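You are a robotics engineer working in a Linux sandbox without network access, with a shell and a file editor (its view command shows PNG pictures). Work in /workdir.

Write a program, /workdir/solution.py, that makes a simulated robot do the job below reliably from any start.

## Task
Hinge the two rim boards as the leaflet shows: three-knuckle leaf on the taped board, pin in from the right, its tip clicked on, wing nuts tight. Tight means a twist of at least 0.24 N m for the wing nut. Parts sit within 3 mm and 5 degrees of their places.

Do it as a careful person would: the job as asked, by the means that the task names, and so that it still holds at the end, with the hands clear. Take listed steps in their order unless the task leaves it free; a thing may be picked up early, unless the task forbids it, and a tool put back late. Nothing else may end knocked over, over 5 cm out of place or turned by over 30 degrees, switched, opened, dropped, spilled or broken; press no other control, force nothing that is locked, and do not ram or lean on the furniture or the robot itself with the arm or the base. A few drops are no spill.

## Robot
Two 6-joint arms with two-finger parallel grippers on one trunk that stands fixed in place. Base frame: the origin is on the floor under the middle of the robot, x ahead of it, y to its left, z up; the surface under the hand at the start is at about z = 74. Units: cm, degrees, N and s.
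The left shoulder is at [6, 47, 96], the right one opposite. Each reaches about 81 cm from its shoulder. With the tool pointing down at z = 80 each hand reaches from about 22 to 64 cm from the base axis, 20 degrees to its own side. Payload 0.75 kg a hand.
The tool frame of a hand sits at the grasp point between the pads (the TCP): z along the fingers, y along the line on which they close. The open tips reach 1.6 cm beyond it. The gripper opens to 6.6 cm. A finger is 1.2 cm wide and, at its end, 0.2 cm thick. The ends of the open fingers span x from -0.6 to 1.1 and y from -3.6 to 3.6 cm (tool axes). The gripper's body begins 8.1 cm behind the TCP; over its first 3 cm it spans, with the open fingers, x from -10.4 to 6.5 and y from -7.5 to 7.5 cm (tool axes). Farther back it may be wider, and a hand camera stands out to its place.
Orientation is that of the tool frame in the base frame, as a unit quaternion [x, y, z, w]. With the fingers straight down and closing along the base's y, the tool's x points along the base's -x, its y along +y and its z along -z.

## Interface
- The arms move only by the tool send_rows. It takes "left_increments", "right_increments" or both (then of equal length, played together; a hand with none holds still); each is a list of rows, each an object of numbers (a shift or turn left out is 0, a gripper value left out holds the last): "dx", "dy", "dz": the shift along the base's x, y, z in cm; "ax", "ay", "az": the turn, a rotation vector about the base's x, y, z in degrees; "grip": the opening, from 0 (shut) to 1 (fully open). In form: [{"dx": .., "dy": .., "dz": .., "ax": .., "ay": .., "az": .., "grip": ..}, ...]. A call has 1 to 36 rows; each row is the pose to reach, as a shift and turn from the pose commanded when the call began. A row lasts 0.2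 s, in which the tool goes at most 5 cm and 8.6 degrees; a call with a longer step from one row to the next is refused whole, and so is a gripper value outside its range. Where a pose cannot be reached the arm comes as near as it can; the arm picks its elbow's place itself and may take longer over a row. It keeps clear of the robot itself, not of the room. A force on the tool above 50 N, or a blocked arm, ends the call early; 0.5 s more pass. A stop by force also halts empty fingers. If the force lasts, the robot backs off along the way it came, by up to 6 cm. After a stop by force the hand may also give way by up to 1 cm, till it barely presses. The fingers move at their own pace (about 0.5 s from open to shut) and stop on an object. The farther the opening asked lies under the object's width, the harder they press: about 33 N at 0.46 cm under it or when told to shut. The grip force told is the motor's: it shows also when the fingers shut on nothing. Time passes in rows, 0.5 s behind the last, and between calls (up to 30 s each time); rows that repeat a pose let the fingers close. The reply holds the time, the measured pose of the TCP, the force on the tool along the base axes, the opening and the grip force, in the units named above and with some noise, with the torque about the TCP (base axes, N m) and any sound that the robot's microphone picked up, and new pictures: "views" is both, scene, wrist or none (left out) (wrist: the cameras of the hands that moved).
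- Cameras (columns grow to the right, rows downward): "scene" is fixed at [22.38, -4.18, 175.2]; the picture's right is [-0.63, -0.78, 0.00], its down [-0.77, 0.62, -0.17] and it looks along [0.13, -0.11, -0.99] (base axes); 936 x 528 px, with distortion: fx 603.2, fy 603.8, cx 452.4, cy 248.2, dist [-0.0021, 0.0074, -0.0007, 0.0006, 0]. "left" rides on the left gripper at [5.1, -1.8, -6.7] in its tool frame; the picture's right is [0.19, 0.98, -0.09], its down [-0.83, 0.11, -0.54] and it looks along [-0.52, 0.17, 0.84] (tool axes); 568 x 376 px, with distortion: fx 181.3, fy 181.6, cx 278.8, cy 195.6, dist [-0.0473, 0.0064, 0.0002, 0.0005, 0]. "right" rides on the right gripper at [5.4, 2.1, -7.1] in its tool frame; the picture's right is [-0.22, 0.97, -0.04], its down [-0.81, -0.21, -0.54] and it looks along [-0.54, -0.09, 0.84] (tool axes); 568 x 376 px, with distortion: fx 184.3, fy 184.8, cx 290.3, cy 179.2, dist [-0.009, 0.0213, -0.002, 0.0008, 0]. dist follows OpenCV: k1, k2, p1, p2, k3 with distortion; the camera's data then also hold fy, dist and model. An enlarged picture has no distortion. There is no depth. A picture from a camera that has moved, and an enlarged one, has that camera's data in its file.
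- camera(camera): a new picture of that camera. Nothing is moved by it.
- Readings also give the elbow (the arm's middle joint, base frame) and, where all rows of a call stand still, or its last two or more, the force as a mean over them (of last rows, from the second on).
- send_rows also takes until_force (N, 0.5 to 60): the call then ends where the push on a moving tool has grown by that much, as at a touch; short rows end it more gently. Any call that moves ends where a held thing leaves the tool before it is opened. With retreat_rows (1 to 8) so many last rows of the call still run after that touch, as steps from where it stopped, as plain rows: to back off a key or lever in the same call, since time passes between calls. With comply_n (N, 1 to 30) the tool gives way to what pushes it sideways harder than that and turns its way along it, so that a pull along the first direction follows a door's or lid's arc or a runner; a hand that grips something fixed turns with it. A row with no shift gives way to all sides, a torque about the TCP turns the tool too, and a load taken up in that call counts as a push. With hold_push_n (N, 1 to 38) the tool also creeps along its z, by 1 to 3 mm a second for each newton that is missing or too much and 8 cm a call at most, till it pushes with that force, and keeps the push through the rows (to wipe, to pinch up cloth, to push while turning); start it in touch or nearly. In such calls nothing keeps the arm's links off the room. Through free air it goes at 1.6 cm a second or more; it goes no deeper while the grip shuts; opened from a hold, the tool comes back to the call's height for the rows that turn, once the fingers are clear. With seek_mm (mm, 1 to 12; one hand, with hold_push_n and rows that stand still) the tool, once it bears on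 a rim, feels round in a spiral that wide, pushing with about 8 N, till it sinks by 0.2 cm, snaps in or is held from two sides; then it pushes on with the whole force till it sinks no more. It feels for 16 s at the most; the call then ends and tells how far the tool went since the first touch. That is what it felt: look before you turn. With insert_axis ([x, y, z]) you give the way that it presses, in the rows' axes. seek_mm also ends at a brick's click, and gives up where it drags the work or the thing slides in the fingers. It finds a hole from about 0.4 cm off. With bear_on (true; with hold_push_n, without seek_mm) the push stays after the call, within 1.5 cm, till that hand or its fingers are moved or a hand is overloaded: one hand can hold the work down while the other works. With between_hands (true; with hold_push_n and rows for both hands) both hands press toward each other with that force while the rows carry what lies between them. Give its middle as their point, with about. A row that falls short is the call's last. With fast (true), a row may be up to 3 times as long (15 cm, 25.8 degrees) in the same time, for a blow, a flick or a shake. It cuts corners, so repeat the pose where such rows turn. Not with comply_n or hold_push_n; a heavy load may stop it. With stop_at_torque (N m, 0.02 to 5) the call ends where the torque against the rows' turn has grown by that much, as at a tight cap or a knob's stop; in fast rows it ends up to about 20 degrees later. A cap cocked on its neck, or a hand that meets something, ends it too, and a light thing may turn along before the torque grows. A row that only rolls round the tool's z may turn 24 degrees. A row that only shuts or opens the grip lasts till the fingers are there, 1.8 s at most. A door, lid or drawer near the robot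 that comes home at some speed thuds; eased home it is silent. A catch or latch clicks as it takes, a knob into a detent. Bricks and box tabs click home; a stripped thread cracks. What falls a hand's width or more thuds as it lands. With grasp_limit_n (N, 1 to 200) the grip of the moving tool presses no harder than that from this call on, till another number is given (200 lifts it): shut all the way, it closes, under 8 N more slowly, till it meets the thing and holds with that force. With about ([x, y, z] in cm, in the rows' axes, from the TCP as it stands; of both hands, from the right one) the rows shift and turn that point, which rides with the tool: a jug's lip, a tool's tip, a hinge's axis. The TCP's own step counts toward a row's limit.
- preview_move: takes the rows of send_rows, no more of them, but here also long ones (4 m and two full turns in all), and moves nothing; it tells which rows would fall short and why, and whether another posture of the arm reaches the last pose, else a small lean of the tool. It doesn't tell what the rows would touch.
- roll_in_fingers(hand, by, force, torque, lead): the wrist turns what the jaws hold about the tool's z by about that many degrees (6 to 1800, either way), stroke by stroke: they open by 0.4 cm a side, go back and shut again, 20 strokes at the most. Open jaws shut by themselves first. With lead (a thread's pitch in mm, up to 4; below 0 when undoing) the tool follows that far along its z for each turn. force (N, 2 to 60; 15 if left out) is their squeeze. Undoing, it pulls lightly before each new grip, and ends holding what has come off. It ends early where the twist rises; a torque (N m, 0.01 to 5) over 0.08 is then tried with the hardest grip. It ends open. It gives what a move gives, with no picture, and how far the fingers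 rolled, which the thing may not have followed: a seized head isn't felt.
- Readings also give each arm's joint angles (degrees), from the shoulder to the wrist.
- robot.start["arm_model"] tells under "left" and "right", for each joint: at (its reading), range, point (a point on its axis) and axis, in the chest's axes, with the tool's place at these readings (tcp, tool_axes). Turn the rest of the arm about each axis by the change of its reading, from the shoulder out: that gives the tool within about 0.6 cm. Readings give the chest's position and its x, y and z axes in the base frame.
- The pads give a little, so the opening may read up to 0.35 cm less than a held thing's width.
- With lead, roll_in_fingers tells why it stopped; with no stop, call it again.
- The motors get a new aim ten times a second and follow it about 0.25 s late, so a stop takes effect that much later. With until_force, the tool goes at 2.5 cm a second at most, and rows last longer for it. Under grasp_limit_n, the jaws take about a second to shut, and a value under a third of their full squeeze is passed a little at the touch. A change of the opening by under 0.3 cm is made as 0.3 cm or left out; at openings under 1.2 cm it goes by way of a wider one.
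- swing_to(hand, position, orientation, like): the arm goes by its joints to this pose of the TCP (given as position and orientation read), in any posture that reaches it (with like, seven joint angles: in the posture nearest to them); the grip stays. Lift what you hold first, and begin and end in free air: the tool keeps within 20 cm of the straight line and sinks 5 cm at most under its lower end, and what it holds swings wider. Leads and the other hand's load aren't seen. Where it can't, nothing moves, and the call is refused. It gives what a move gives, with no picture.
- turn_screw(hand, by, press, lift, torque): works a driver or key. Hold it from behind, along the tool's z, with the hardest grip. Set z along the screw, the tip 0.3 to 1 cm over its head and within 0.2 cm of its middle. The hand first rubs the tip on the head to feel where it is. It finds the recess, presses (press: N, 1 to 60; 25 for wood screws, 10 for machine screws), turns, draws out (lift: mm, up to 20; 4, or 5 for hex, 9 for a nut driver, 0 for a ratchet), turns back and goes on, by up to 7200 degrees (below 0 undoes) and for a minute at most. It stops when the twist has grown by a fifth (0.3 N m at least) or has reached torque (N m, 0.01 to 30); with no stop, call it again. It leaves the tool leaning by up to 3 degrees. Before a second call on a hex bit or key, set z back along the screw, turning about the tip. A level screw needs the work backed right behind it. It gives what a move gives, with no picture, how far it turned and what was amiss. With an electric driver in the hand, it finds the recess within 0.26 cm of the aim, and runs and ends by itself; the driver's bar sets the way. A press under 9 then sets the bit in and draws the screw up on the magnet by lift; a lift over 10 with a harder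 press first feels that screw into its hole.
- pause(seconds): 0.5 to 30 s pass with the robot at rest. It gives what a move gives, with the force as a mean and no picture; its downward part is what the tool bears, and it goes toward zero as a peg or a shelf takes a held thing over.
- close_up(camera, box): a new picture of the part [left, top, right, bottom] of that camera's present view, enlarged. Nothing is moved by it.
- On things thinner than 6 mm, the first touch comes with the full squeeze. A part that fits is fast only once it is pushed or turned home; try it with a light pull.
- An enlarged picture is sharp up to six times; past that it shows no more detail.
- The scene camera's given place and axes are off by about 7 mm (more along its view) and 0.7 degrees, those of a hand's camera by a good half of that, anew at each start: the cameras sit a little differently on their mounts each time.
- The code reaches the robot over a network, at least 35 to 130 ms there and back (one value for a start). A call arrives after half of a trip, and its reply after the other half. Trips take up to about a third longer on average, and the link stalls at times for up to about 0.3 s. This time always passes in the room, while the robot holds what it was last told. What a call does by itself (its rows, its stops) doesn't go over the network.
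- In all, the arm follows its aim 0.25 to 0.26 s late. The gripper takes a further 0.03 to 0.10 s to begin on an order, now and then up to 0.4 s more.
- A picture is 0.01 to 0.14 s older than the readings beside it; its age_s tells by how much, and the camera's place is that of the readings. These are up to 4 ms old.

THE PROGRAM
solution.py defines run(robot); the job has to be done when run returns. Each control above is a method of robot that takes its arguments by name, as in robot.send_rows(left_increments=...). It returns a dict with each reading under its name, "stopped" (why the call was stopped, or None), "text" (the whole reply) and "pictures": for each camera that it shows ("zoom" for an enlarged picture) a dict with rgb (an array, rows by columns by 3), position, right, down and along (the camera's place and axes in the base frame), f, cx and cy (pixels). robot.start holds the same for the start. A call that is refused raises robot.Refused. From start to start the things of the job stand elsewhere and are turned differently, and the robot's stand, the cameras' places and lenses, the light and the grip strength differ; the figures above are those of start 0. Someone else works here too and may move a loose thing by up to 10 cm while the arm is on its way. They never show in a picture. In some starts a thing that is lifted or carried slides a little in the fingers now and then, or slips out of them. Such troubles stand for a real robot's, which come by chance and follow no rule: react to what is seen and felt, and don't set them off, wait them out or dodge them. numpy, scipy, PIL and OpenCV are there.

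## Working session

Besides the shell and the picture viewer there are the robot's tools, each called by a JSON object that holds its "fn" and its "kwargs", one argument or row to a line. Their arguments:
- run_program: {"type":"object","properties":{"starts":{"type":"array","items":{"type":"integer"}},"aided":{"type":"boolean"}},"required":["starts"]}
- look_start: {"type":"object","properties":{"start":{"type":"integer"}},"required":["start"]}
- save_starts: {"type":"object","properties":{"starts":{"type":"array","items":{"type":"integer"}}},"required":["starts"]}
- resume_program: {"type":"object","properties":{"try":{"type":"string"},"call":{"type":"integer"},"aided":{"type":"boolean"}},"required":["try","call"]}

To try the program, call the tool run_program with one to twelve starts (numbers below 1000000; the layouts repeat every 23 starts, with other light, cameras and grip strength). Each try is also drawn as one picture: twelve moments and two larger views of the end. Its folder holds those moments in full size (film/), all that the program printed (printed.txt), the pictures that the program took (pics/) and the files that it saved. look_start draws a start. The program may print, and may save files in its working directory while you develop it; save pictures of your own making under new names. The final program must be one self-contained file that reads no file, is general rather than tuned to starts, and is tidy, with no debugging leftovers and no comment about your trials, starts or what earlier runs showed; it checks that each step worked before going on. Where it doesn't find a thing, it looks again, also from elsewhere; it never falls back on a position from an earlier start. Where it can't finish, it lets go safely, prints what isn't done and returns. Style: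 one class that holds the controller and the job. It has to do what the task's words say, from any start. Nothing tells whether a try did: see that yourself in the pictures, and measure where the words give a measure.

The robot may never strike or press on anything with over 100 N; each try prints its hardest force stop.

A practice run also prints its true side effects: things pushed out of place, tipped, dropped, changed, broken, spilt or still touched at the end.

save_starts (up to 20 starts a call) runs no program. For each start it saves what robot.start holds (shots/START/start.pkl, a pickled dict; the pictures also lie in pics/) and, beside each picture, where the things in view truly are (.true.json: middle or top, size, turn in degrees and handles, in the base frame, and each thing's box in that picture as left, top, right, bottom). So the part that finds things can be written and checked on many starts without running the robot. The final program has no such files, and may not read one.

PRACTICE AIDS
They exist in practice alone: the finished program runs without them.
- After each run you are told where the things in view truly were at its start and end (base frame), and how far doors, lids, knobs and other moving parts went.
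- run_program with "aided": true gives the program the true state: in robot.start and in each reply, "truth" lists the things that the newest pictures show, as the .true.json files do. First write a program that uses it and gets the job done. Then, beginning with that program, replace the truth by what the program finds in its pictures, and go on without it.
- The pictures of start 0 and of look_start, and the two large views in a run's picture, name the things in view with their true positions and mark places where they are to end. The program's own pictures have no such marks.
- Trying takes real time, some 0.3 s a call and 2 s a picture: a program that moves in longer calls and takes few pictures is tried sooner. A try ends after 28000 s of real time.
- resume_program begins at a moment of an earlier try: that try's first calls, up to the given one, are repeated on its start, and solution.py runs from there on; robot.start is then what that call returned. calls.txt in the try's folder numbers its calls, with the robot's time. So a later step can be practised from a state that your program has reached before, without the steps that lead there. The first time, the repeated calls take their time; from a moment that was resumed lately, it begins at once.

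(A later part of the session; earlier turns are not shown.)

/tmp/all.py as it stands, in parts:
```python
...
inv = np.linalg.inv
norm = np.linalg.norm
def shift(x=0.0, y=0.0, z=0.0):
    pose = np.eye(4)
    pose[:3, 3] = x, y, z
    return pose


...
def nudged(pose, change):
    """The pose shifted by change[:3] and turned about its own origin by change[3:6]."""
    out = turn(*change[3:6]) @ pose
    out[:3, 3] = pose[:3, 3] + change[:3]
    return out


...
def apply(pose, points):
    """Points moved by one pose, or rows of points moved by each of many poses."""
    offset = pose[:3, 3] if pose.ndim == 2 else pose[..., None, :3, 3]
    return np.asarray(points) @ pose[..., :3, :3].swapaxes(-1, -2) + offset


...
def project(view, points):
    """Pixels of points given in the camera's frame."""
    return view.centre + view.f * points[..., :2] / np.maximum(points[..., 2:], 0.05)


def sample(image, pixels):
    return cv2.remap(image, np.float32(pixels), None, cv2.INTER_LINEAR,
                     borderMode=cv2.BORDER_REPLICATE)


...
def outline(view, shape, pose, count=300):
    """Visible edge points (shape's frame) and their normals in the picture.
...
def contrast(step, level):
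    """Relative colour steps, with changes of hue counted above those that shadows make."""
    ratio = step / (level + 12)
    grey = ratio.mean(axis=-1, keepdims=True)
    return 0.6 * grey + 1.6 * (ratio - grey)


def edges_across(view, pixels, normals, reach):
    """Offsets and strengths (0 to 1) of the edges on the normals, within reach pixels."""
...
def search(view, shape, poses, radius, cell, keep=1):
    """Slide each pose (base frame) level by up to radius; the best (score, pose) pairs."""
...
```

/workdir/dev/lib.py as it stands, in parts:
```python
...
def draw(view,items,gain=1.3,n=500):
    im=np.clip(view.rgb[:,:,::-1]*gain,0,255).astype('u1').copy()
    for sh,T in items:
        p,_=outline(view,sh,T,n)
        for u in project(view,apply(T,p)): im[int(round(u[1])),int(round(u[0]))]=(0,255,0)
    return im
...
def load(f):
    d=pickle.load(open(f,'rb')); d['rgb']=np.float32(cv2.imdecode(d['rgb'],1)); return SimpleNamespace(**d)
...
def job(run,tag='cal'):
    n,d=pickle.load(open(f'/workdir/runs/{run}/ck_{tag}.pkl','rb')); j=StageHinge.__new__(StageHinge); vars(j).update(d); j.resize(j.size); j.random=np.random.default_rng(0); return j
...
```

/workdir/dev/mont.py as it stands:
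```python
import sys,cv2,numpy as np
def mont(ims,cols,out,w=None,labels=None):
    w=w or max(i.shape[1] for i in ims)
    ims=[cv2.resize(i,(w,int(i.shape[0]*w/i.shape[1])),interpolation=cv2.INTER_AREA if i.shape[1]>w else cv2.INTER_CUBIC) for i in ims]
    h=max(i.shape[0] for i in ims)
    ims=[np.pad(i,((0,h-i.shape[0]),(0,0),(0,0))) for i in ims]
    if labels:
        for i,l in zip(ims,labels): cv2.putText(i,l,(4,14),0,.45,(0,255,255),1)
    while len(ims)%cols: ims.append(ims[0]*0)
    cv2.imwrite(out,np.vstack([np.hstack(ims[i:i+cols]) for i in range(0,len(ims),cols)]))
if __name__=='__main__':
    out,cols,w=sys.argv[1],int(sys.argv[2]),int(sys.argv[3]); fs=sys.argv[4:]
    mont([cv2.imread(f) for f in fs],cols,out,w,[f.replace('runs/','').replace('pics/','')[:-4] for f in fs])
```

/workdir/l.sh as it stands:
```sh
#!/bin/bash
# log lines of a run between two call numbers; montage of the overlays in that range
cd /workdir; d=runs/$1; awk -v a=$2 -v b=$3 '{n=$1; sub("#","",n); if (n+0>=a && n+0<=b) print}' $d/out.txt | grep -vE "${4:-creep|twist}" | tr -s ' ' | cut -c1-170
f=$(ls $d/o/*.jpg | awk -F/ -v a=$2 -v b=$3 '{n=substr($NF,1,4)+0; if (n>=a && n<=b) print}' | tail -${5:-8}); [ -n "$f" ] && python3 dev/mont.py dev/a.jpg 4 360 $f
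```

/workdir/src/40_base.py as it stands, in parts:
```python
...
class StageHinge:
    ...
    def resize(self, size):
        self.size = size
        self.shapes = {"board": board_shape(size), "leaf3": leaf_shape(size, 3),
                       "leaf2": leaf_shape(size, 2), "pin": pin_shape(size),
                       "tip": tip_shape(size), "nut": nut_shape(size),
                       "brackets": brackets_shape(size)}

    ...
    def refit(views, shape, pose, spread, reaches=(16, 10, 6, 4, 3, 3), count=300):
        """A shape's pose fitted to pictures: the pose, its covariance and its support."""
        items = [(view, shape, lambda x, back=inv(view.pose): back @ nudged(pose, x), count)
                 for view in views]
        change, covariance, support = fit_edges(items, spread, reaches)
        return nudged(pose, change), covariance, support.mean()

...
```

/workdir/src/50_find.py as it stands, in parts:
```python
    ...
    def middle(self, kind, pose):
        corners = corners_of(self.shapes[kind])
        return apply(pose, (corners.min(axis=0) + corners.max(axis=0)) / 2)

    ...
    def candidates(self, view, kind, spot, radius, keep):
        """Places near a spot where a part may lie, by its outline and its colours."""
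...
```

```bash
cd /workdir && cat src/15_kin.py src/40_base.py
```

```text
# ---------------------------------------------------------------- kinematics
# Joints: waist, shoulder, elbow, forearm roll, wrist pitch, wrist roll.

UPPER_ARM = np.array([6.0, 0.0, 30.0])
FOREARM, HAND = 30.0, 19.98
JOINT_LOW = np.array([-120, -60, 28, -150, 12, -168])
JOINT_HIGH = np.array([120, 64, 150, 150, 118, 168])
STIFFNESS = np.radians([125, 265, 250, 78, 108, 14.4])  # N m per degree
SHOULDER, ROLL = np.eye(6)[[1, 5]]


def forward(shoulder, q):
    return (shift(*shoulder) @ turn(z=q[0]) @ turn(y=q[1]) @ shift(*UPPER_ARM) @ turn(y=q[2] - 90)
            @ shift(FOREARM) @ turn(x=q[3]) @ turn(y=q[4]) @ turn(x=q[5]) @ shift(HAND)
            @ turn(y=90))


def inverse(shoulder, pose):
    """Joint angles for tool poses, elbow up and wrist bent forward; NaN out of reach."""
    x, y, z = np.moveaxis(pose[..., :3, 3] - HAND * pose[..., :3, 2] - shoulder, -1, 0)
    span, upper = np.sqrt(x * x + y * y + z * z), norm(UPPER_ARM)
    span = np.where((span > 5) & (span < upper + FOREARM), span, np.nan)
    waist, rise = np.arctan2(y, x), np.arcsin(z / span)
    at_shoulder, at_wrist = (np.arccos((a * a + span * span - b * b) / (2 * a * span))
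                             for a, b in ((upper, FOREARM), (FOREARM, upper)))
    lean = np.arctan2(UPPER_ARM[2], UPPER_ARM[0]) - rise - at_shoulder
    droop = at_wrist - rise
    ahead = np.stack([np.cos(droop) * np.cos(waist), np.cos(droop) * np.sin(waist),
                      -np.sin(droop)], axis=-1)
    aside = np.stack([-np.sin(waist), np.cos(waist), 0 * waist], axis=-1)
    m = np.stack([ahead, aside, np.cross(ahead, aside)], axis=-2) @ pose[..., :3, :3]
    return np.degrees(np.stack([
        waist, lean, np.pi / 2 + droop - lean, np.arctan2(m[..., 1, 2], -m[..., 2, 2]),
        np.arccos(np.clip(m[..., 0, 2], -1, 1)), np.arctan2(m[..., 0, 1], -m[..., 0, 0])], axis=-1))


def joint_room(q):
    """How far joint angles stay inside their working ranges; negative outside."""
    return np.nan_to_num(np.minimum(q - JOINT_LOW, JOINT_HIGH - q).min(axis=-1), nan=-90)


def jacobian(shoulder, q, point=(0, 0, 0)):
    """Shift of a point of the tool, and the tool's turn, per degree of each joint."""
    pose, *moved = (forward(shoulder, q + 0.01 * e) @ shift(*point) for e in np.eye(7, 6, -1))
    return np.array([gap(pose, other) for other in moved]).T / 0.01


def arm_balls(shoulder, q):
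    """Centres and radii of balls that enclose an arm."""
    tool = forward(shoulder, q)
    elbow = apply(shift(*shoulder) @ turn(z=q[0]) @ turn(y=q[1]), UPPER_ARM)
    hand = apply(tool, [(0, 0, -HAND), (0, 4, -10), (0, -4, -10), (-7, 0, -11), (3, 0, -8),
                        (0, 0, -3)])
    centres = np.vstack([np.linspace(shoulder, elbow, 6), np.linspace(elbow, hand[0], 6), hand])
    return centres, np.r_[[6.0] * 13, 4.5, 4.5, 4.5, 4.0, 4.0]


def pointing(point, bearing, tilt, roll=0.0):
    """Tool pose at a point, its fingers tilted from straight down towards a bearing."""
    return shift(*point) @ turn(z=bearing) @ turn(y=180 - tilt) @ turn(z=roll)


# ---------------------------------------------------------------- the job


class StageHinge:
    """The controller of the two arms and the job they do."""

    def __init__(self, robot):
        self.robot = robot
        self.state = robot.start
        self.lenses = robot.start["pictures"]
        self.scene_pose = make_view(self.lenses["scene"]).pose
        self.arms = [self.make_arm(hand) for hand in HANDS]
        self.left, self.right = self.arms
        self.board = self.table = self.table_colour = None
        self.loose, self.fitted, self.ghosts, self.heard = [], [], [], ""
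        self.bare = np.zeros(GRID.shape[:2], bool)
        self.heights = self.ceiling = np.full(GRID.shape[:2], 85.0, np.float32)
        self.random = np.random.default_rng(0)
        self.done = 0
        self.resize(1.0)

    def make_arm(self, hand):
        start = self.robot.start
        arm = SimpleNamespace(name=hand, aim=None, errors=np.zeros(9), load=None, parked=False)
        arm.side = 1 if hand == "left" else -1
        arm.shoulder = np.add(start["chest position"], start["arm_model"][hand]["point"][1])
        arm.told_mount = inv(self.reading(arm)) @ make_view(self.lenses[hand]).pose
        arm.mount = arm.told_mount
        arm.drag = np.zeros((2, 6))
        arm.fingers_seen = arm.bearing = None
        return arm

    def resize(self, size):
        self.size = size
        self.shapes = {"board": board_shape(size), "leaf3": leaf_shape(size, 3),
                       "leaf2": leaf_shape(size, 2), "pin": pin_shape(size),
                       "tip": tip_shape(size), "nut": nut_shape(size),
                       "brackets": brackets_shape(size)}

    # ------------------------------------------------------------ where the hands are

    def reading(self, arm):
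        pose = shift(*self.state[arm.name + "_position"])
        pose[:3, :3] = Rotation.from_quat(self.state[arm.name + "_orientation"]).as_matrix()
        return pose

    def joints(self, arm):
        return inverse(arm.shoulder, self.reading(arm))

    def width(self, arm):
        return self.state[arm.name + "_gripper_width"]

    @staticmethod
    def joint_errors(arm, q, errors):
        """True minus read joint angles: fixed offsets, and sag under the links' weight."""
        pose, slope = forward(arm.shoulder, q), np.zeros(6)
        for joint, sag in zip((1, 3, 4), errors[6:]):
            lower = forward(arm.shoulder, q + np.eye(6)[joint])[2, 3] - pose[2, 3]
            slope[joint] = -sag * lower
        return errors[:6] + slope

    def true_pose(self, arm, q):
        return forward(arm.shoulder, q + self.joint_errors(arm, q, arm.errors))

    def tool(self, arm):
        return self.true_pose(arm, self.joints(arm))

    def solve(self, arm, pose):
        """The joint readings at which the tool truly has this pose."""
        q = inverse(arm.shoulder, pose)
        if np.isnan(q).any():
            raise RuntimeError(f"the {arm.name} hand does not reach that far")
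        return q - self.joint_errors(arm, q - arm.errors[:6], arm.errors)

    # ------------------------------------------------------------ motion

    @staticmethod
    def lags(arm, q):
        """Joint readings minus commands at rest, after a rising and after a falling command."""
        lean, droop = np.radians([q[1], q[1] + q[2] - 90])
        lever = 6 * np.cos(lean) + 30 * np.sin(lean) + 18 * np.cos(droop) + 1
        return arm.drag + [[-0.1, 0.017 * lever - 0.4, 0.15, 0, 0, 0],
                           [0.1, 0.053 * lever + 0.6, 0.75, 0, 0, 0]]

    def take_aim(self, arm):
        """Make the commanded pose known again, by commanding the arm to stay where it is."""
        if arm.aim is None:
            aim = self.joints(arm) - self.lags(arm, self.joints(arm)).mean(axis=0)
            pose = forward(arm.shoulder, aim)
            self.state = self.robot.swing_to(
                hand=arm.name, position=pose[:3, 3].tolist(),
                orientation=Rotation.from_matrix(pose[:3, :3]).as_quat().tolist())
            arm.aim = aim

    def play(self, moves, grip=None, **options):
        """Play (arm, joint commands) pairs together, a row for each command; False if cut short."""
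        for first in range(0, len(moves[0][1]), 36):
            rows = {}
            for arm, path in moves:
                start = forward(arm.shoulder, arm.aim)
                changes = [gap(start, forward(arm.shoulder, q)) for q in path[first:first + 36]]
                extra = {} if grip is None else {"grip": float(np.clip(grip / OPEN, 0, 1))}
                rows[arm.name + "_increments"] = [
                    dict(zip(("dx", "dy", "dz", "ax", "ay", "az"), change.tolist()), **extra)
                    for change in changes]
            self.state = self.robot.send_rows(**rows, **options)
            self.heard += self.state["text"].partition("heard:")[2]
            whole = not self.state["stopped"] and "out of reach" not in self.state["text"]
            for arm, path in moves:
                arm.aim, arm.parked = path[first:first + 36][-1], False
            if not whole:
                self.left.aim = self.right.aim = None
                return False
        return True

    def commands(self, arm, route, pace):
        """Commands that take the joints along a route, each joint led by its lag."""
        self.take_aim(arm)
        q, aim, path = self.joints(arm), arm.aim, []
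        anchor, sense = q, np.zeros(6)
        for goal in route:
            going = np.abs(goal - anchor) > 0.1
            sense = np.where(going, np.sign(goal - anchor), sense)
            anchor = np.where(going, goal, anchor)
            rising, falling = self.lags(arm, goal)
            lag = (rising + falling + sense * (rising - falling)) / 2
            if np.abs(q - lag - aim).max() > 0.7:
                path += self.steps(arm, aim, q - lag, 1.0)
                aim = q - lag
            path += self.steps(arm, aim, goal - lag, pace)
            q, aim = goal, goal - lag
        return path

    @staticmethod
    def steps(arm, start, end, pace):
        """Evenly spaced joint commands, each within pace times the longest row."""
        rates = [jacobian(arm.shoulder, start + t * (end - start)) @ (end - start)
                 for t in (0, 0.5, 1)]
        rows = max(max(norm(rate[:3]) / 4.5, norm(rate[3:]) / 7.8) for rate in rates)
        return list(np.linspace(start, end, int(rows / pace) + 2)[1:])

    def follow(self, arm, route, pace=1.0, **options):
        path = self.commands(arm, route, pace)
        return self.play([(arm, path + path[-1:] * 2)], **options)

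    def glide(self, arm, goal, pace=0.4, **options):
        """Move the tool along a straight line."""
        start = self.tool(arm)
        change = gap(start, goal)
        count = int(max(norm(change[:3]) / 4.4, norm(change[3:]) / 7.6) / pace) + 1
        route = [self.solve(arm, nudged(start, change * (i + 1) / count)) for i in range(count)]
        return self.follow(arm, route, pace, **options)

    @staticmethod
    def shifted(arm, by):
        """The command moved without a turn: the arm follows small turns less finely."""
        return inverse(arm.shoulder, shift(*by) @ forward(arm.shoulder, arm.aim))

    def recentred(self, arm, point, aside):
        """The command at which waist and elbow shift a point of the tool sideways."""
        q, step = self.joints(arm), np.zeros(6)
        slopes = jacobian(arm.shoulder, q + arm.errors[:6], point)[:3, :3]
        step[:3] = np.linalg.solve(slopes, aside).clip(-0.7, 0.7) * [0.6, 0, 0.6]
        slack = q - arm.aim - np.where(step > 0, *self.lags(arm, q))
        return arm.aim + step + slack * (slack * step > 0) * np.minimum(1, np.abs(step) / 0.15)

    def sink(self, arm, target, point, within, depth):
        """Ease a point of the tool down to a target and on by depth, unless it touches first.

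        The point is kept within so much of the plumb line. Gives its last height.
        """
        self.take_aim(arm)
        least, pressed, corrections = np.inf, 0.0, 0
        while True:
            miss = target - apply(self.tool(arm), point)
            height, aside = -miss[2], miss * [1, 1, 0]
            pressed = max(0.0, pressed - 2 * max(0.0, least - height))
            least, spare = min(least, height), max(0.0, height - 0.35)
            log('  creep sink', height, aside[:2], pressed, (self.joints(arm) - arm.aim)[:3])  # DEV
            leeway = within + 0.025 * (height < 0.15) + 0.2 * spare
            if height + depth < 0.06:
                return height
            if height > 0 and norm(aside) > leeway and corrections < 16:
                aim = self.recentred(arm, point, aside)
                corrections += 1 if height > 0.15 else 3
            elif pressed < (0.55 if height < 0.17 else 1.2):
                ahead = min(height + depth, 0.12 + 0.3 * spare, 0.3)
                aim, pressed = self.shifted(arm, -ahead * UP), pressed + ahead
            else:
                return height
            if not self.play([(arm, [aim])]):
                return (apply(self.tool(arm), point) - target)[2]

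    def creep(self, arm, target, point, way, guided=0.0, step=0.15, give=0.55):
        """Ease a point of the tool along a line to a target; gives how far it falls short.

        The aim is corrected sideways after every step, except over the last stretch, on
        which the parts guide each other. The way ends early where it is blocked.
        """
        self.take_aim(arm)
        least, pressed, waited = np.inf, 0.0, 0
        while True:
            miss = target - apply(self.tool(arm), point)
            short = miss @ way
            aside = (miss - short * way) * (short > guided)
            pressed = max(0.0, pressed - 2 * max(0.0, least - short))
            least = min(least, short)
            log('  creep', short, miss - short * way, pressed)  # DEV
            if short < 0.04 or pressed > give:
                return short
            waited = waited + 1 if norm(aside) > 0.06 and waited < 3 else 0
            ahead = 0.03 if waited else min(step, short + 0.02)
            pressed += ahead
            aim = self.shifted(arm, ahead * way + 0.6 * aside.clip(-0.25, 0.25))
            if not self.play([(arm, [aim])]):
                return (target - apply(self.tool(arm), point)) @ way

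    def grip(self, arm, width, **options):
        self.take_aim(arm)
        self.play([(arm, [arm.aim] * 3)], grip=width, **options)
        return self.width(arm)

    def travel(self, arm, goal, **options):
        """Go by the joints to a pose, lifting the hand and its load over what is in the way."""
        start, end = self.joints(arm), self.solve(arm, goal)
        route = np.array([start] + self.steps(arm, start, end, 0.6 if arm.load else 0.85))
        points = np.vstack(hand_points(self.width(arm)))
        if arm.load:
            points = np.vstack([points, apply(arm.load.hold, corners_of(self.shapes[arm.load.kind]))])
        spots = apply(np.array([self.true_pose(arm, q) for q in route]), points)
        lever = np.radians(norm((spots - arm.shoulder)[..., :2], axis=-1))
        need = ((lookup(self.ceiling, spots) - spots[..., 2]) / lever).max(axis=1).clip(0, 20)
        lift = np.minimum(np.maximum.accumulate(need), np.maximum.accumulate(need[::-1])[::-1])
        route = np.vstack([route - np.outer(lift, SHOULDER), end])
        if not self.follow(arm, route, **options):
            return False
        last, q = end - route[-3:-1][int(lift[-1] > 0)], self.joints(arm)
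        surprise = q - arm.aim - self.lags(arm, q)
        arm.drag += 0.2 * np.clip(surprise, -0.6, 0.6) * [last > 0.5, last < -0.5]
        if max(-surprise[0, :3].min(), surprise[1, :3].max()) > 0.9:
            log('NOTE aim off', arm.name, q - arm.aim)  # DEV
            arm.aim = None
        return True

    def other(self, arm):
        return self.right if arm is self.left else self.left

    def shaded(self, arm, q, points):
        """Which points an arm in this posture hides from the scene camera."""
        eye = self.scene_pose[:3, 3]
        centres, radii = arm_balls(arm.shoulder, q)
        along = (points - eye) @ (centres - eye).T / norm(points - eye, axis=-1, keepdims=True)
        return ((along > 0) & (norm(centres - eye, axis=1) ** 2 - along ** 2 < radii ** 2)).any(-1)

    def park(self, arm):
        """Fold an arm away, to where it hides the least of the table."""
        if not arm.parked:
            self.withdraw(arm)
            table = box(range(28, 68, 3), range(-36, 36, 3), [75])
            poses = [shift(*arm.shoulder) @ turn(z=-arm.side * bearing) @ pointing((21, 0, z), 0, 0)
                     for z in (2, -5) for bearing in (0, 20, 40, 55)]
            self.travel(arm, min(poses, key=lambda pose: self.shaded(
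                arm, inverse(arm.shoulder, pose), table).sum()))
            arm.parked = True

    # ------------------------------------------------------------ pictures

    def photo(self, arm, target, radius):
        """An enlarged picture round a point, by an arm's camera or (None) the scene camera."""
        name = arm.name if arm else "scene"
        lens = self.lenses[name]
        x, y, z = apply(inv(self.tool(arm) @ arm.mount if arm else self.scene_pose), target)
        size, z = np.array(lens["rgb"].shape[1::-1]), max(z, 1.0)
        bend = 1 + lens.get("dist", [0])[0] * min(1.5, (x * x + y * y) / (z * z))
        half = size * np.clip(radius * lens["f"] / z / size[1], 1 / 12, 0.45)
        middle = np.array([lens["cx"], lens["cy"]]) + lens["f"] * bend * np.array([x, y]) / z
        middle = np.clip(middle, half, size - half - 1)
        reply = self.robot.close_up(camera=name, box=np.r_[middle - half, middle + half].tolist())
        view = make_view(reply["pictures"]["zoom"])
        view.pose = self.tool(arm) @ arm.mount if arm else self.scene_pose
        for other in self.arms:
            view.blockers.append((finger_shape(self.width(other)),
                                  inv(view.pose) @ self.tool(other), 0.08))
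        return view

    @staticmethod
    def refit(views, shape, pose, spread, reaches=(16, 10, 6, 4, 3, 3), count=300):
        """A shape's pose fitted to pictures: the pose, its covariance and its support."""
        items = [(view, shape, lambda x, back=inv(view.pose): back @ nudged(pose, x), count)
                 for view in views]
        change, covariance, support = fit_edges(items, spread, reaches)
        return nudged(pose, change), covariance, support.mean()

    # ------------------------------------------------------------ calibration

    def spot_board(self, arm):
        """Look for the blue tape, and for the outline of the boards round it."""
        top = 77.5
        view = self.photo(arm, (50, 0, top), 45)
        red, green, blue = np.moveaxis(cv2.GaussianBlur(view.rgb, (0, 0), 1), 2, 0)
        mask = np.uint8((blue > 1.1 * red + 4) & (green > 0.95 * red))
        _, _, stats, centres = cv2.connectedComponentsWithStats(mask)
        for index in 1 + np.argsort(-stats[1:, cv2.CC_STAT_AREA])[:3]:
            ray = view.pose[:3, :3] @ np.r_[(centres[index] - view.centre) / view.f, 1]
            tape = view.pose[:3, 3] + ray * (top - view.pose[2, 3]) / ray[2]
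            if stats[index, cv2.CC_STAT_AREA] < 25 or norm(tape[:2]) > 90:
                continue
            near = self.photo(arm, tape - (8, 0, 0), 16)
            poses = [shift(*tape) @ shift(-8) @ turn(z=yaw) for yaw in range(-60, 61, 3)]
            _, pose, size = max(((*hit, size) for size in np.arange(0.9, 1.15, 0.03)
                                 for hit in search(near, board_shape(size), poses, 9, 0.3)),
                                key=lambda hit: hit[0], default=(0, poses[0], 1))
            change, _, support = fit_edges(
                [(near, board_shape(size), lambda x: inv(near.pose) @ nudged(pose, x)
                  @ np.diag([1 + x[6]] * 3 + [1]), 500)], [1, 1, 0.2, 2, 2, 3, 0.02])
            if support[0] > 0.55:
                pose = nudged(pose, change)
                self.board = shift(*pose[:3, 3]) @ turn(z=heading(pose[:, 0]))
                self.resize(size * (1 + change[6]))
                return True
        return False

    def find_board(self):
        for arm in self.arms:
            self.park(arm)
        if self.spot_board(None):
            return
        for arm in self.arms:
            self.travel(arm, pointing((38, arm.side * 12, 108), 0, 10))
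            if self.spot_board(arm):
                return
            self.park(arm)
        raise RuntimeError("the boards were not found")

    def sight_board(self, arm, rough):
        """The boards' pose as this arm's camera sees it now, with covariance and support."""
        shape = self.shapes["board"]
        view = self.photo(arm, self.board[:3, 3], 14)
        guesses = [self.board]
        if rough:
            poses = [self.board @ turn(z=yaw) for yaw in (0, -3, 3, -6, 6, -9, 9)]
            guesses += [pose for lift in (0, -1.5, 1.5) for _, pose
                        in search(view, shape, shift(z=lift) @ poses, 5, 0.35, keep=2)]
        fits = [self.refit([view], shape, guess, [1, 1, 1, 3, 3, 3], reaches, 600)
                for guess in guesses
                for reaches in ((40, 25, 16, 10, 6, 4, 3, 3), (14, 10, 6, 4, 3, 3))]
        return view, *max(fits, key=lambda fit: fit[2])

    def calibrate(self):
        """Find the joints' errors, the cameras' places and the kit's size from board views."""
        sights, guess = [], (self.board, self.size)
        for arm in self.arms:
            self.park(self.other(arm))
            views = []
            for back, side, height, swing, tilt, roll in (
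                    (14, 0, 17, 0, 8, 0), (10, 0, 12, 0, 15, 0), (4, 0, 12, 20, 32, 30),
                    (2, 0, 12, 0, 30, 100), (0, 0, 9, 0, 35, 160), (0, 0, 9, 25, 38, 180),
                    (20, 12, 12, -35, 5, 0), (20, -12, 12, 35, 5, 0), (4, 0, 12, -20, 32, -30),
                    (2, 0, 12, 0, 30, -100), (0, 0, 9, -25, 38, 180), (2, 0, 18, 0, 35, -160)):
                bearing = heading(self.board[:3, 3] - arm.shoulder)
                spot = self.board[:3, 3] + apply(turn(z=bearing), (-back, side, height))
                pose = pointing(spot, bearing + swing, tilt, roll)
                while norm(apply(pose, (0, 0, -HAND)) - arm.shoulder) > 58:
                    pose = shift(*apply(turn(z=bearing), (-1, 0, 0))) @ pose
                if joint_room(self.solve(arm, pose)) < 0:
                    continue
                self.travel(arm, pose)
                view, seen, covariance, support = self.sight_board(arm, len(views) < 4)
                if support > 0.6:
                    views.append(view)
                    covariance = 4 * covariance + np.diag([0.03] * 3 + [0.12] * 3) ** 2
                    sights.append((arm, self.joints(arm), inv(view.pose) @ seen, self.size,
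                                   inv(np.linalg.cholesky(covariance))))
                    self.adjust(sights, *guess)
            if len(views) < 5:
                raise RuntimeError(f"the {arm.name} camera does not see the boards")
            self.measure_fingers(arm)
            for _ in range(2):
                misfits = self.adjust(sights, *guess)
                sights = [sight for sight, misfit in zip(sights, misfits) if misfit < 6]
        self.sights = sights

    def measure_fingers(self, arm):
        """Find the fingertips in the hand camera's frame."""
        shots = []
        for width in (1.5, 4, OPEN):
            shape = finger_shape(self.grip(arm, width))
            view = self.photo(arm, apply(self.tool(arm), (0.5, 0, 0.5)), 1.2 + width / 3)
            view.blockers = []
            shots.append((view, shape))
        best = 0.5
        for mount in (shift(z=z) @ arm.mount for z in (0, -0.3, 0.3)):
            change, _, support = fit_edges(
                [(*shot, lambda x: inv(nudged(mount, x)), 400) for shot in shots],
                [0.2] * 3 + [0.3] * 3, (45, 30, 20, 13, 8, 5, 3, 3))
            if support.mean() > best:
                best = support.mean()
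                arm.fingers_seen = apply(inv(nudged(mount, change)), FINGER_END)

    def adjust(self, sights, board, size):
        """Fit the arms' errors and the boards' pose and size; gives each sight's misfit."""
        spread = np.r_[[0.7, 0.7, 0.7, 3, 3, 3, 0.3, 1, 1] * 2, [0.4] * 12, 2, 2, 1, 3, 0.02]

        def misfit(x):
            values = x * spread
            self.board = nudged(board, np.r_[values[30:33], 0, 0, values[33]])
            self.size = size + values[34]
            rows = [x]
            for index, arm in enumerate(self.arms):
                arm.errors = values[9 * index:][:9]
                arm.mount = nudged(arm.told_mount, values[18 + 6 * index:])
                if arm.fingers_seen is not None:
                    rows.append((apply(arm.mount, arm.fingers_seen) - FINGER_END) / 0.015)
            for arm, q, seen, assumed, weight in sights:
                seen = shift(*seen[:3, 3] * (self.size / assumed - 1)) @ seen
                row = weight @ gap(self.board, self.true_pose(arm, q) @ arm.mount @ seen)
                rows.append(row / (1 + row @ row / 25) ** 0.25)
            return rows

        best = least_squares(lambda x: np.concatenate(misfit(x)), 0 * spread, method="lm", ftol=1e-4)
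        rows = misfit(best.x)
        self.resize(self.size)
        return norm(rows[-len(sights):], axis=1)
```

```bash
cd /workdir && ./l.sh 044_start5 180 192
```

```text
#183 locate leaf2 [-0.09 -0.06 -0.44 0.05 -2.01 0.36] 0.862
#183 CHECKPOINT s2 t 382.7 real 369
#186 sight pin 0.459 [ 0.04 0.65 1. -10.79 -1.91 0.15] h 2.432 [-0.97 0. -0.22] 1.0
#189 sight pin 0.437 [ -0.07 0.56 0.72 -12. -2.1 -0.66] h 2.149 [-0.97 -0. -0.24] 1.0
#189 GHOST pin [28.77 -3.31 74.42]
```

```bash
cd /workdir && ls runs/044_start5/o | sed -n '1,200p' | grep -E "018[0-9]" ; python3 dev/mont.py dev/a.jpg 2 640 runs/044_start5/o/0186_pin.jpg runs/044_start5/o/0189_pin.jpg; grep SURVEY runs/044_start5/out.txt | head -3; grep -A12 -- "-- 5" dev/all.txt | head -14
```

```text
0183_loc.jpg
0186_pin.jpg
0189_pin.jpg
#98 SURVEY [('leaf3', 0.72, 38.0, 23.0), ('leaf2', 0.72, 50.0, 23.0), ('pin', 0.84, 29.0, -3.0), ('nut', 0.88, 46.0, -3.0), ('nut', 0.87, 26.0, -13.0), ('nut', 0.86, 54.0, -18.0), ('nut', 0.84, 36.0, -15.0), ('tip', 0.72, 30.0, 12.0)]
#217 SURVEY [('nut', 0.88, 46.0, -3.0), ('nut', 0.87, 26.0, -13.0), ('nut', 0.86, 54.0, -18.0), ('nut', 0.84, 36.0, -15.0), ('tip', 0.72, 30.0, 12.0), ('pin', 0.77, 48.0, 41.0)]
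#248 SURVEY [('nut', 0.88, 46.0, -3.0), ('nut', 0.87, 26.0, -13.0), ('nut', 0.86, 54.0, -18.0), ('nut', 0.84, 36.0, -15.0), ('tip', 0.72, 30.0, 12.0), ('pin', 0.75, 55.0, 3.0)]
-- 5
   three-knuc 37.5 22.4 75.8 | 8.9 5.6 1.5 | -153.0 0
   two-knuckl 49.2 22.7 75.8 | 8.9 5.6 1.5 | 95.0 0
   ball-head  28.3 -3.5 74.7 | 1.5 1.5 11.7 | -170.0 90
   pin tip 29.6 12.0 73.9 | 1.5 1.5 1.8 | 0.0 90
   wing nut 35.7 -15.5 73.8 | 3.2 1.3 1.8 | -77.0 90
   wing nut 25.6 -13.2 73.8 | 3.2 1.3 1.8 | 174.0 90
   wing nut 45.4 -3.2 73.8 | 3.2 1.3 1.8 | 45.0 90
   wing nut 53.8 -17.8 73.8 | 3.2 1.3 1.8 | -165.0 90
   leaf rest 42.6 22.4 74.1 | 7.3 22.2 1.9 | -85.0 0
   pin rest 28.4 -3.7 74.1 | 7.0 4.0 1.9 | -80.0 0
-- 6
   three-knuc 55.7 19.6 77.3 | 9.1 5.8 1.5 | 22.0 0
```

View /workdir/dev/a.jpg

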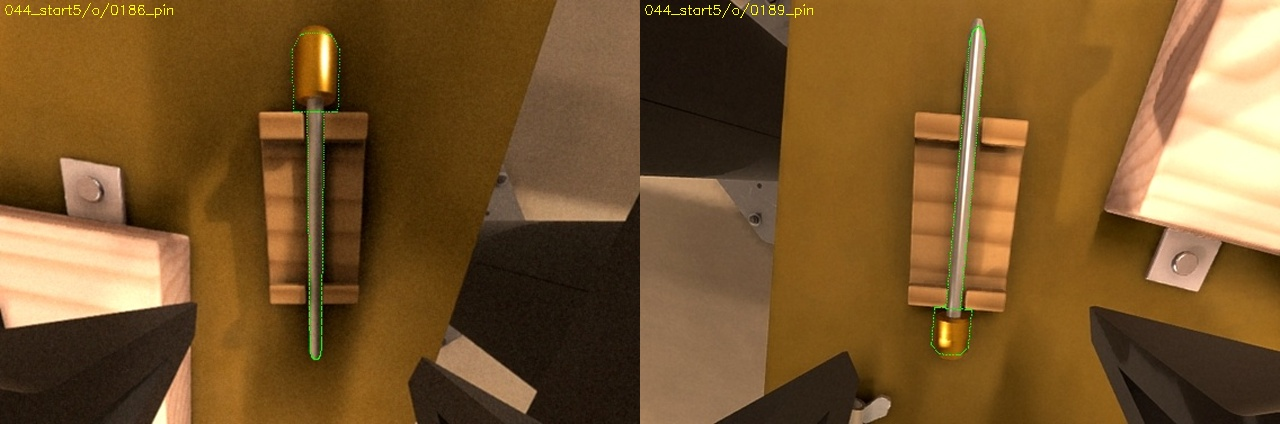

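```bash
cd /workdir/dev && cat > t1.py <<'E'
from lib import *
j=job('044_start5','s2')
part=[p for p in j.loose if p.kind=='pin'][0]
ims=[]
for n in (186,189):
    v=load(f'/workdir/runs/044_start5/v/{n:04d}.pkl')
    sh=j.shapes['pin']
    gs=[part.pose]+[p for _,p in search(v,sh,[nudged(part.pose,np.r_[0,0,0,0,0,y]) for y in (0,-4,4)],1.5,0.1)]+[o.pose for o in j.candidates(v,'pin',j.middle('pin',part.pose),1.5,2)[:3]]
    for g in gs:
      for var in (0,-.3,.3):
        pose,_,s=j.refit([v],sh,g@shift(z=var),[.3,.3,.3,3,3,8])
        h=j.refit([v],j.shapes['tip'],pose,[.05]*6,(4,3))[2]
        print(n,round(s,2),round(h,2),pose[:3,3]-[0,0,j.table],pose[:3,2])
    cv2.imwrite(f'/tmp/{n}.jpg',draw(v,[(sh,inv(v.pose)@pose)]))
E
python3 t1.py; python3 mont.py a.jpg 2 640 /tmp/186.jpg /tmp/189.jpg
```

```text
186 0.61 0.38 [29.63 -7.25  1.31] [-0.18  0.98 -0.03]
186 0.59 0.33 [29.64 -7.32  1.39] [-0.18  0.98 -0.02]
186 0.61 0.36 [29.59 -7.01  1.25] [-0.18  0.98 -0.07]
186 0.61 0.38 [29.63 -7.25  1.32] [-0.18  0.98 -0.03]
186 0.61 0.38 [29.63 -7.26  1.29] [-0.18  0.98 -0.03]
186 0.6 0.36 [29.59 -7.01  1.26] [-0.18  0.98 -0.08]
186 0.61 0.38 [29.63 -7.25  1.32] [-0.18  0.98 -0.03]
186 0.6 0.38 [29.63 -7.26  1.29] [-0.18  0.98 -0.03]
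186 0.6 0.36 [29.59 -7.01  1.26] [-0.18  0.98 -0.08]
189 0.43 0.4 [29.53 -7.3   1.36] [-0.17  0.98 -0.04]
189 0.45 0.4 [29.54 -7.34  1.25] [-0.17  0.98 -0.05]
189 0.49 0.41 [29.53 -7.26  1.46] [-0.17  0.98 -0.04]
189 0.48 0.41 [29.53 -7.27  1.44] [-0.17  0.98 -0.03]
189 0.45 0.4 [29.54 -7.33  1.28] [-0.17  0.98 -0.05]
189 0.46 0.32 [29.5 -7.1  1.3] [-0.17  0.98 -0.07]
189 0.43 0.4 [29.54 -7.32  1.32] [-0.17  0.98 -0.05]
189 0.44 0.4 [29.55 -7.35  1.23] [-0.17  0.98 -0.05]
189 0.48 0.41 [29.53 -7.26  1.44] [-0.17  0.98 -0.03]
```

```bash
cd /workdir/dev && cat > t1.py <<'E'
from lib import *
j=job('044_start5','s2')
part=[p for p in j.loose if p.kind=='pin'][0]
ims=[]
for n in (186,189):
    v=load(f'/workdir/runs/044_start5/v/{n:04d}.pkl')
    sh=j.shapes['pin']
    pose,_,s=j.refit([v],sh,part.pose,[.3,.3,.3,3,3,8])
    T=inv(v.pose)@pose
    p,nr=outline(v,sh,T,300); px=project(v,apply(T,p))
    off,st=edges_across(v,px,nr,6)
    offsets = np.arange(-9, 10); spots = px[:, None] + offsets[:, None] * nr[:, None]
    strip=cv2.GaussianBlur(sample(v.rgb,spots),(7,1),1.0); b,a=strip[:,1:-5],strip[:,5:-1]; size=norm(contrast(a-b,(a+b)/2),axis=2)
    print('floor',np.percentile(size,[10,20,30,50]), v.rgb.shape, j.size)
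    hit=(st*(np.abs(off)<1.8)).max(1)
    im=cv2.resize(np.clip(v.rgb[:,:,::-1]*1.3,0,255).astype('u1'),None,fx=3,fy=3,interpolation=cv2.INTER_CUBIC)
    for u,h in zip(px,hit): cv2.circle(im,tuple(np.int32((u+.5)*3)),1,(0,255,0) if h>.5 else (255,0,255),-1)
    c=np.int32(px.mean(0)*3); ims.append(im[:,max(0,c[0]-160):c[0]+160])
cv2.imwrite('a.jpg',np.rot90(np.hstack(ims)))
E
python3 t1.py
```

```text
floor [0.13 0.2  0.29 0.47] (377, 568, 3) 0.9987137350399606
floor [0.09 0.14 0.23 0.43] (377, 568, 3) 0.9987137350399606
```

View /workdir/dev/a.jpg

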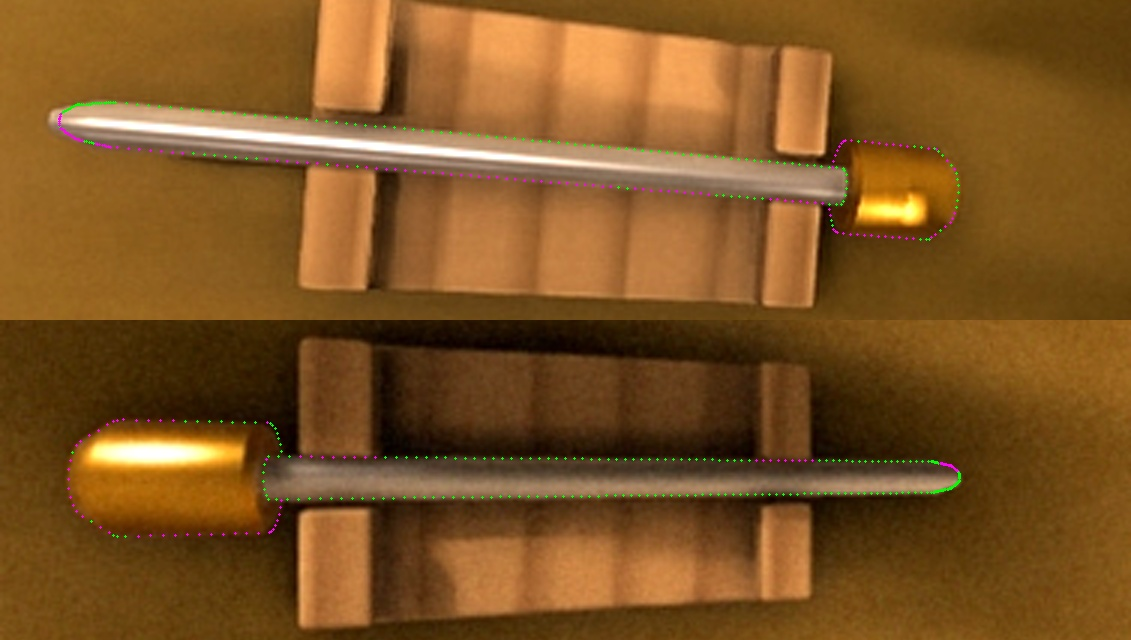

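```bash
cd /workdir && grep -c "sight " runs/*/out.txt | grep -v ":0" | tr '\n' ' ' | sed 's/runs\///g; s/\/out.txt//g'; echo; for k in leaf3 leaf2 pin tip nut; do echo -n "$k: "; cat runs/*/out.txt | grep "sight $k" | awk '{printf "%d\n",$4*20}' | sort -n | uniq -c | awk '{printf "%.2f:%d ",$2/20,$1}'; echo; done; du -sh runs; ./l.sh 044_start8 255 435 "creep|twist|NOTE" 8 | cut -c1-150
```

```text
021_start0:6 022_start0:4 027_start0:6 028_start0:6 029_start0:1 030_start0:2 032_start0:5 033_start0:20 034_start0:28 034_start1:18 034_start11:20 034_start12:13 034_start3:48 034_start8:39 035_start1:17 043_start1:33 044_start0:30 044_start11:28 044_start12:30 044_start3:41 044_start5:33 044_start8:40 
leaf3: 0.00:1 0.10:1 0.15:2 0.20:2 0.25:2 0.40:2 0.45:1 0.60:1 0.70:6 0.75:5 0.80:17 0.85:3 
leaf2: 0.00:7 0.15:3 0.20:6 0.40:7 0.45:1 0.65:1 0.70:3 0.75:24 0.80:15 0.85:4 
pin: 0.00:4 0.05:1 0.10:1 0.15:3 0.20:4 0.25:12 0.30:12 0.35:23 0.40:11 0.45:12 0.50:8 0.55:5 0.60:3 0.65:4 0.70:4 0.75:1 0.80:2 0.85:2 
tip: 0.00:1 0.05:1 0.55:1 0.60:1 0.65:1 0.75:7 0.80:19 0.85:4 0.90:6 
nut: 0.00:11 0.05:4 0.10:1 0.15:3 0.20:3 0.25:3 0.30:1 0.35:1 0.40:1 0.45:4 0.50:4 0.55:6 0.60:7 0.65:16 0.70:18 0.75:22 0.80:26 0.85:22 0.90:24 0.95:24 
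3.1G	runs
#281 OFFER FAILED pin
#283 load pin 1.33 0.828 [-0.01 -0.01 0.01 0.31 -0.28 0.69]
#285 locate leaf3 [ 0.13 0.01 0.02 0.2 -0.12 -0.86] 0.896
#288 locate leaf3 [-0. 0.02 0.06 0.09 0.01 -0.36] 0.61
#290 pin check 0.611 [ 0.09 -0.02 -0.04] [-19.38 7. 5.52] [-0. 0. 0.02 0.32 -0.07 0.27]
#323 OFFER FAILED pin
#325 load pin 1.33 0.901 [ 0.02 -0.01 0.01 0.43 1.78 1.18]
#327 locate leaf3 [ 0.11 0.01 0.01 0.14 -0.1 -0.88] 0.904
#330 locate leaf3 [ 0.05 0.02 0.11 -0.23 0.3 0.26] 0.615
#332 pin check 0.574 [-0.03 -0.02 -0.12] [-19.4 6.95 5.52] [-0.03 0.05 0.02 5.45 0.66 3.62]
#358 OFFER FAILED pin
#360 load pin 1.33 0.895 [ 0.04 0.01 0.04 -0.47 0.86 -2.48]
#362 locate leaf3 [ 0.1 0.01 0.02 0.21 -0.09 -0.8 ] 0.908
#365 locate leaf3 [ 0.02 0.01 0.08 0.24 -0.07 -1.01] 0.598
#367 pin check 0.635 [ 0.09 -0. -0.06] [-19.35 7.08 5.52] [-0. 0.02 -0.02 1.6 0.2 0.7 ]
#410 OFFER FAILED pin
#410 UNLOAD pin 1.3
#418 at drop [ 0.12 0.03 0.15 0.43 -0.13 0.18]
#423 sight pin 0.54 [-0.42 -0.03 -0.61 -0.13 -0.53 -4.12] h 0.276 [-0.98 -0.2 -0.02] 0.895
#423 plan pin 5.056 right 1.459 3.677 None
#426 sight pin 0.387 [ 0.12 0.06 0.1 -0.23 -2.56 -0.83] h 0.378 [-0.98 -0.2 0.02] 1.0
#429 sight pin 0.52 [-0.03 -0.01 0. -0.02 -0.27 -0.01] h 0.279 [-0.98 -0.2 -0.02] 1.0
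#432 sight pin 0.5 [-0.28 -0.02 0.13 -0.03 -0.93 0.41] h 0.406 [-0.98 -0.2 -0.01] 1.0
#432 GHOST pin [ 44.6 -15.68 75.09]
```

```bash
cd /workdir && ./l.sh 044_start8 205 282 "twist|NOTE|sink" 8 | cut -c1-150 | sed 's/ creep//' | tail -42 | tr '\n' '|'; ls runs/044_start8/o | awk '$1>"0225" && $1<"0372"' | tr '\n' ' '
```

```text
#218 load leaf2 5.13 0.806 [ 0.03 0.02 -0.01 0.17 0.01 0.23]|#223 locate leaf2 [ 0.02 -0.03 -0.57 -0.61 0.49 -0.05] 0.787|#223 CHECKPOINT s2 t 401.2 real 404|#226 sight pin 0.643 [-0.06 0.19 0.17 -0.82 0.21 -0.38] h 1.595 [-1. 0. -0.05] 0.915|#226 plan pin 1.496 right 1.459 20.768 None|#229 sight pin 0.758 [ 0.1 -0. -0.34 3.05 -0.8 0.16] h 1.252 [-1. -0. 0.01] 1.0|#237 at grip [-0.02 -0.06 -0.03 0.15 0.14 0.15]|#240 load pin 1.33 0.859 [-0.05 -0.03 -0.06 -0.28 0.11 -0.55]|#242 load pin 1.33 0.901 [-0.01 0.01 -0.01 -0.03 -0.56 0.04]|#244 locate leaf3 [ 0.1 -0.03 0.02 0.14 -0.25 -0.58] 0.878|#247 locate leaf3 [-0. -0.03 0.02 0.05 0.07 -0.29] 0.622|#249 pin check 0.593 [ 0.07 -0.01 -0.01] [-19.37 7.04 5.52] [-0.01 0.01 0.03 3.13 0.37 1.14]|#252 1.881 [-0.01 -0. 0.08] 0.0|#253 1.88 [-0. -0. 0.08] 0.027|#254 1.893 [0.03 0. 0.1 ] 0.057|#255 1.911 [0.06 0.01 0.02] 0.087|#256 1.795 [-0.04 -0.01 -0.04] 0.069|#257 1.653 [-0.05 -0.01 -0.14] 0.0|#258 1.592 [ 0.01 0. -0. ] 0.0|#259 1.466 [0.05 0.01 0.02] 0.0|#260 1.211 [0.03 0. 0.02] 0.0|#261 1.05 [-0. -0. -0.03] 0.0|#262 0.899 [ 0.06 0.01 -0.04] 0.0|#263 0.858 [-0.01 -0. 0.01] 0.0|#264 0.807 [-0.08 -0.01 0.02] 0.049|#265 0.807 [-0.08 -0.01 0.02] 0.079|#266 0.807 [-0.08 -0.01 0.02] 0.109|#267 0.807 [-0.08 -0.01 0.02] 0.139|#268 0.784 [-0.1 -0.01 0.02] 0.243|#269 0.787 [-0.09 -0.01 0.05] 0.273|#270 0.785 [-0.08 -0.01 0.05] 0.303|#271 0.785 [-0.08 -0.01 0.06] 0.333|#272 0.787 [-0.1 -0.01 0.07] 0.483|#273 0.787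 [-0.1 -0.01 0.07] 0.513|#274 0.787 [-0.1 -0.01 0.08] 0.543|#275 0.787 [-0.1 -0.01 0.08] 0.573|#276 0.794 [-0.09 -0.01 0.1 ] 0.723|#277 0.794 [-0.09 -0.01 0.1 ] 0.753|#278 0.787 [-0.12 -0.02 0.14] 0.783|#279 0.768 [-0.1 -0.01 0.22] 0.781|#280 0.767 [-0.09 -0.01 0.23] 0.928|#281 OFFER FAILED pin|0226_pin.jpg 0229_pin.jpg 0240_load.jpg 0242_load.jpg 0243_loc.jpg 0244_loc.jpg 0246_loc.jpg 0247_loc.jpg 0248_pin.jpg 0249_pin.jpg 0283_load.jpg 0284_loc.jpg 0285_loc.jpg 0287_loc.jpg 0288_loc.jpg 0289_pin.jpg 0290_pin.jpg 0325_load.jpg 0326_loc.jpg 0327_loc.jpg 0329_loc.jpg 0330_loc.jpg 0331_pin.jpg 0332_pin.jpg 0360_load.jpg 0361_loc.jpg 0362_loc.jpg 0364_loc.jpg 0365_loc.jpg 0366_pin.jpg 0367_pin.jpg 
```

```bash
cd /workdir/runs/044_start8/o && python3 /workdir/dev/mont.py /workdir/dev/a.jpg 3 500 0244_loc.jpg 0247_loc.jpg 0248_pin.jpg 0249_pin.jpg 0290_pin.jpg 0332_pin.jpg; cd /workdir; awk '/^#(29[1-9]|3[0-9][0-9]|40[0-9]) +creep/' runs/044_start8/out.txt | awk 'NR%4==0' | tr -s ' ' | sed 's/ creep//' | tr '\n' '|'
```

```text
#296 1.627 [ 0.04 0. -0.02] 0.0|#300 1.378 [-0.06 -0.01 -0.08] 0.0|#304 1.057 [0.05 0.01 0.05] 0.007|#308 0.822 [-0.08 -0.01 0.06] 0.084|#312 0.818 [-0.07 -0.01 0.07] 0.317|#316 0.791 [-0.14 -0.02 0.1 ] 0.503|#320 0.814 [-0.07 -0.01 0.23] 0.743|#336 3.391 [-0.46 -0.06 0.52] 0.03|#340 3.41 [-0.4 -0.05 0.7 ] 0.27|#344 3.369 [-0.01 -0. 1.05] 0.48|#348 3.312 [0.28 0.04 0.86] 0.618|#352 3.221 [0.04 0.01 0.31] 0.676|#356 3.125 [-0.04 -0.01 -0.04] 0.724|#372 3.104 [-0.46 -0.06 0.36] 0.04|#376 3.065 [-0.17 -0.02 0.68] 0.203|#380 3.033 [0.41 0.06 1.06] 0.377|#384 2.674 [0.14 0.02 0.23] 0.0|#388 2.295 [-0.08 -0.01 -0.27] 0.007|#392 1.627 [-0.11 -0.02 -0.51] 0.0|#396 1.543 [-0.11 -0.02 -0.46] 0.073|#400 1.654 [-0.14 -0.02 -0.23] 0.313|#404 1.756 [-0.17 -0.02 0.06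] 0.553|#408 1.761 [-0.11 -0.01 0.2 ] 0.793|
```

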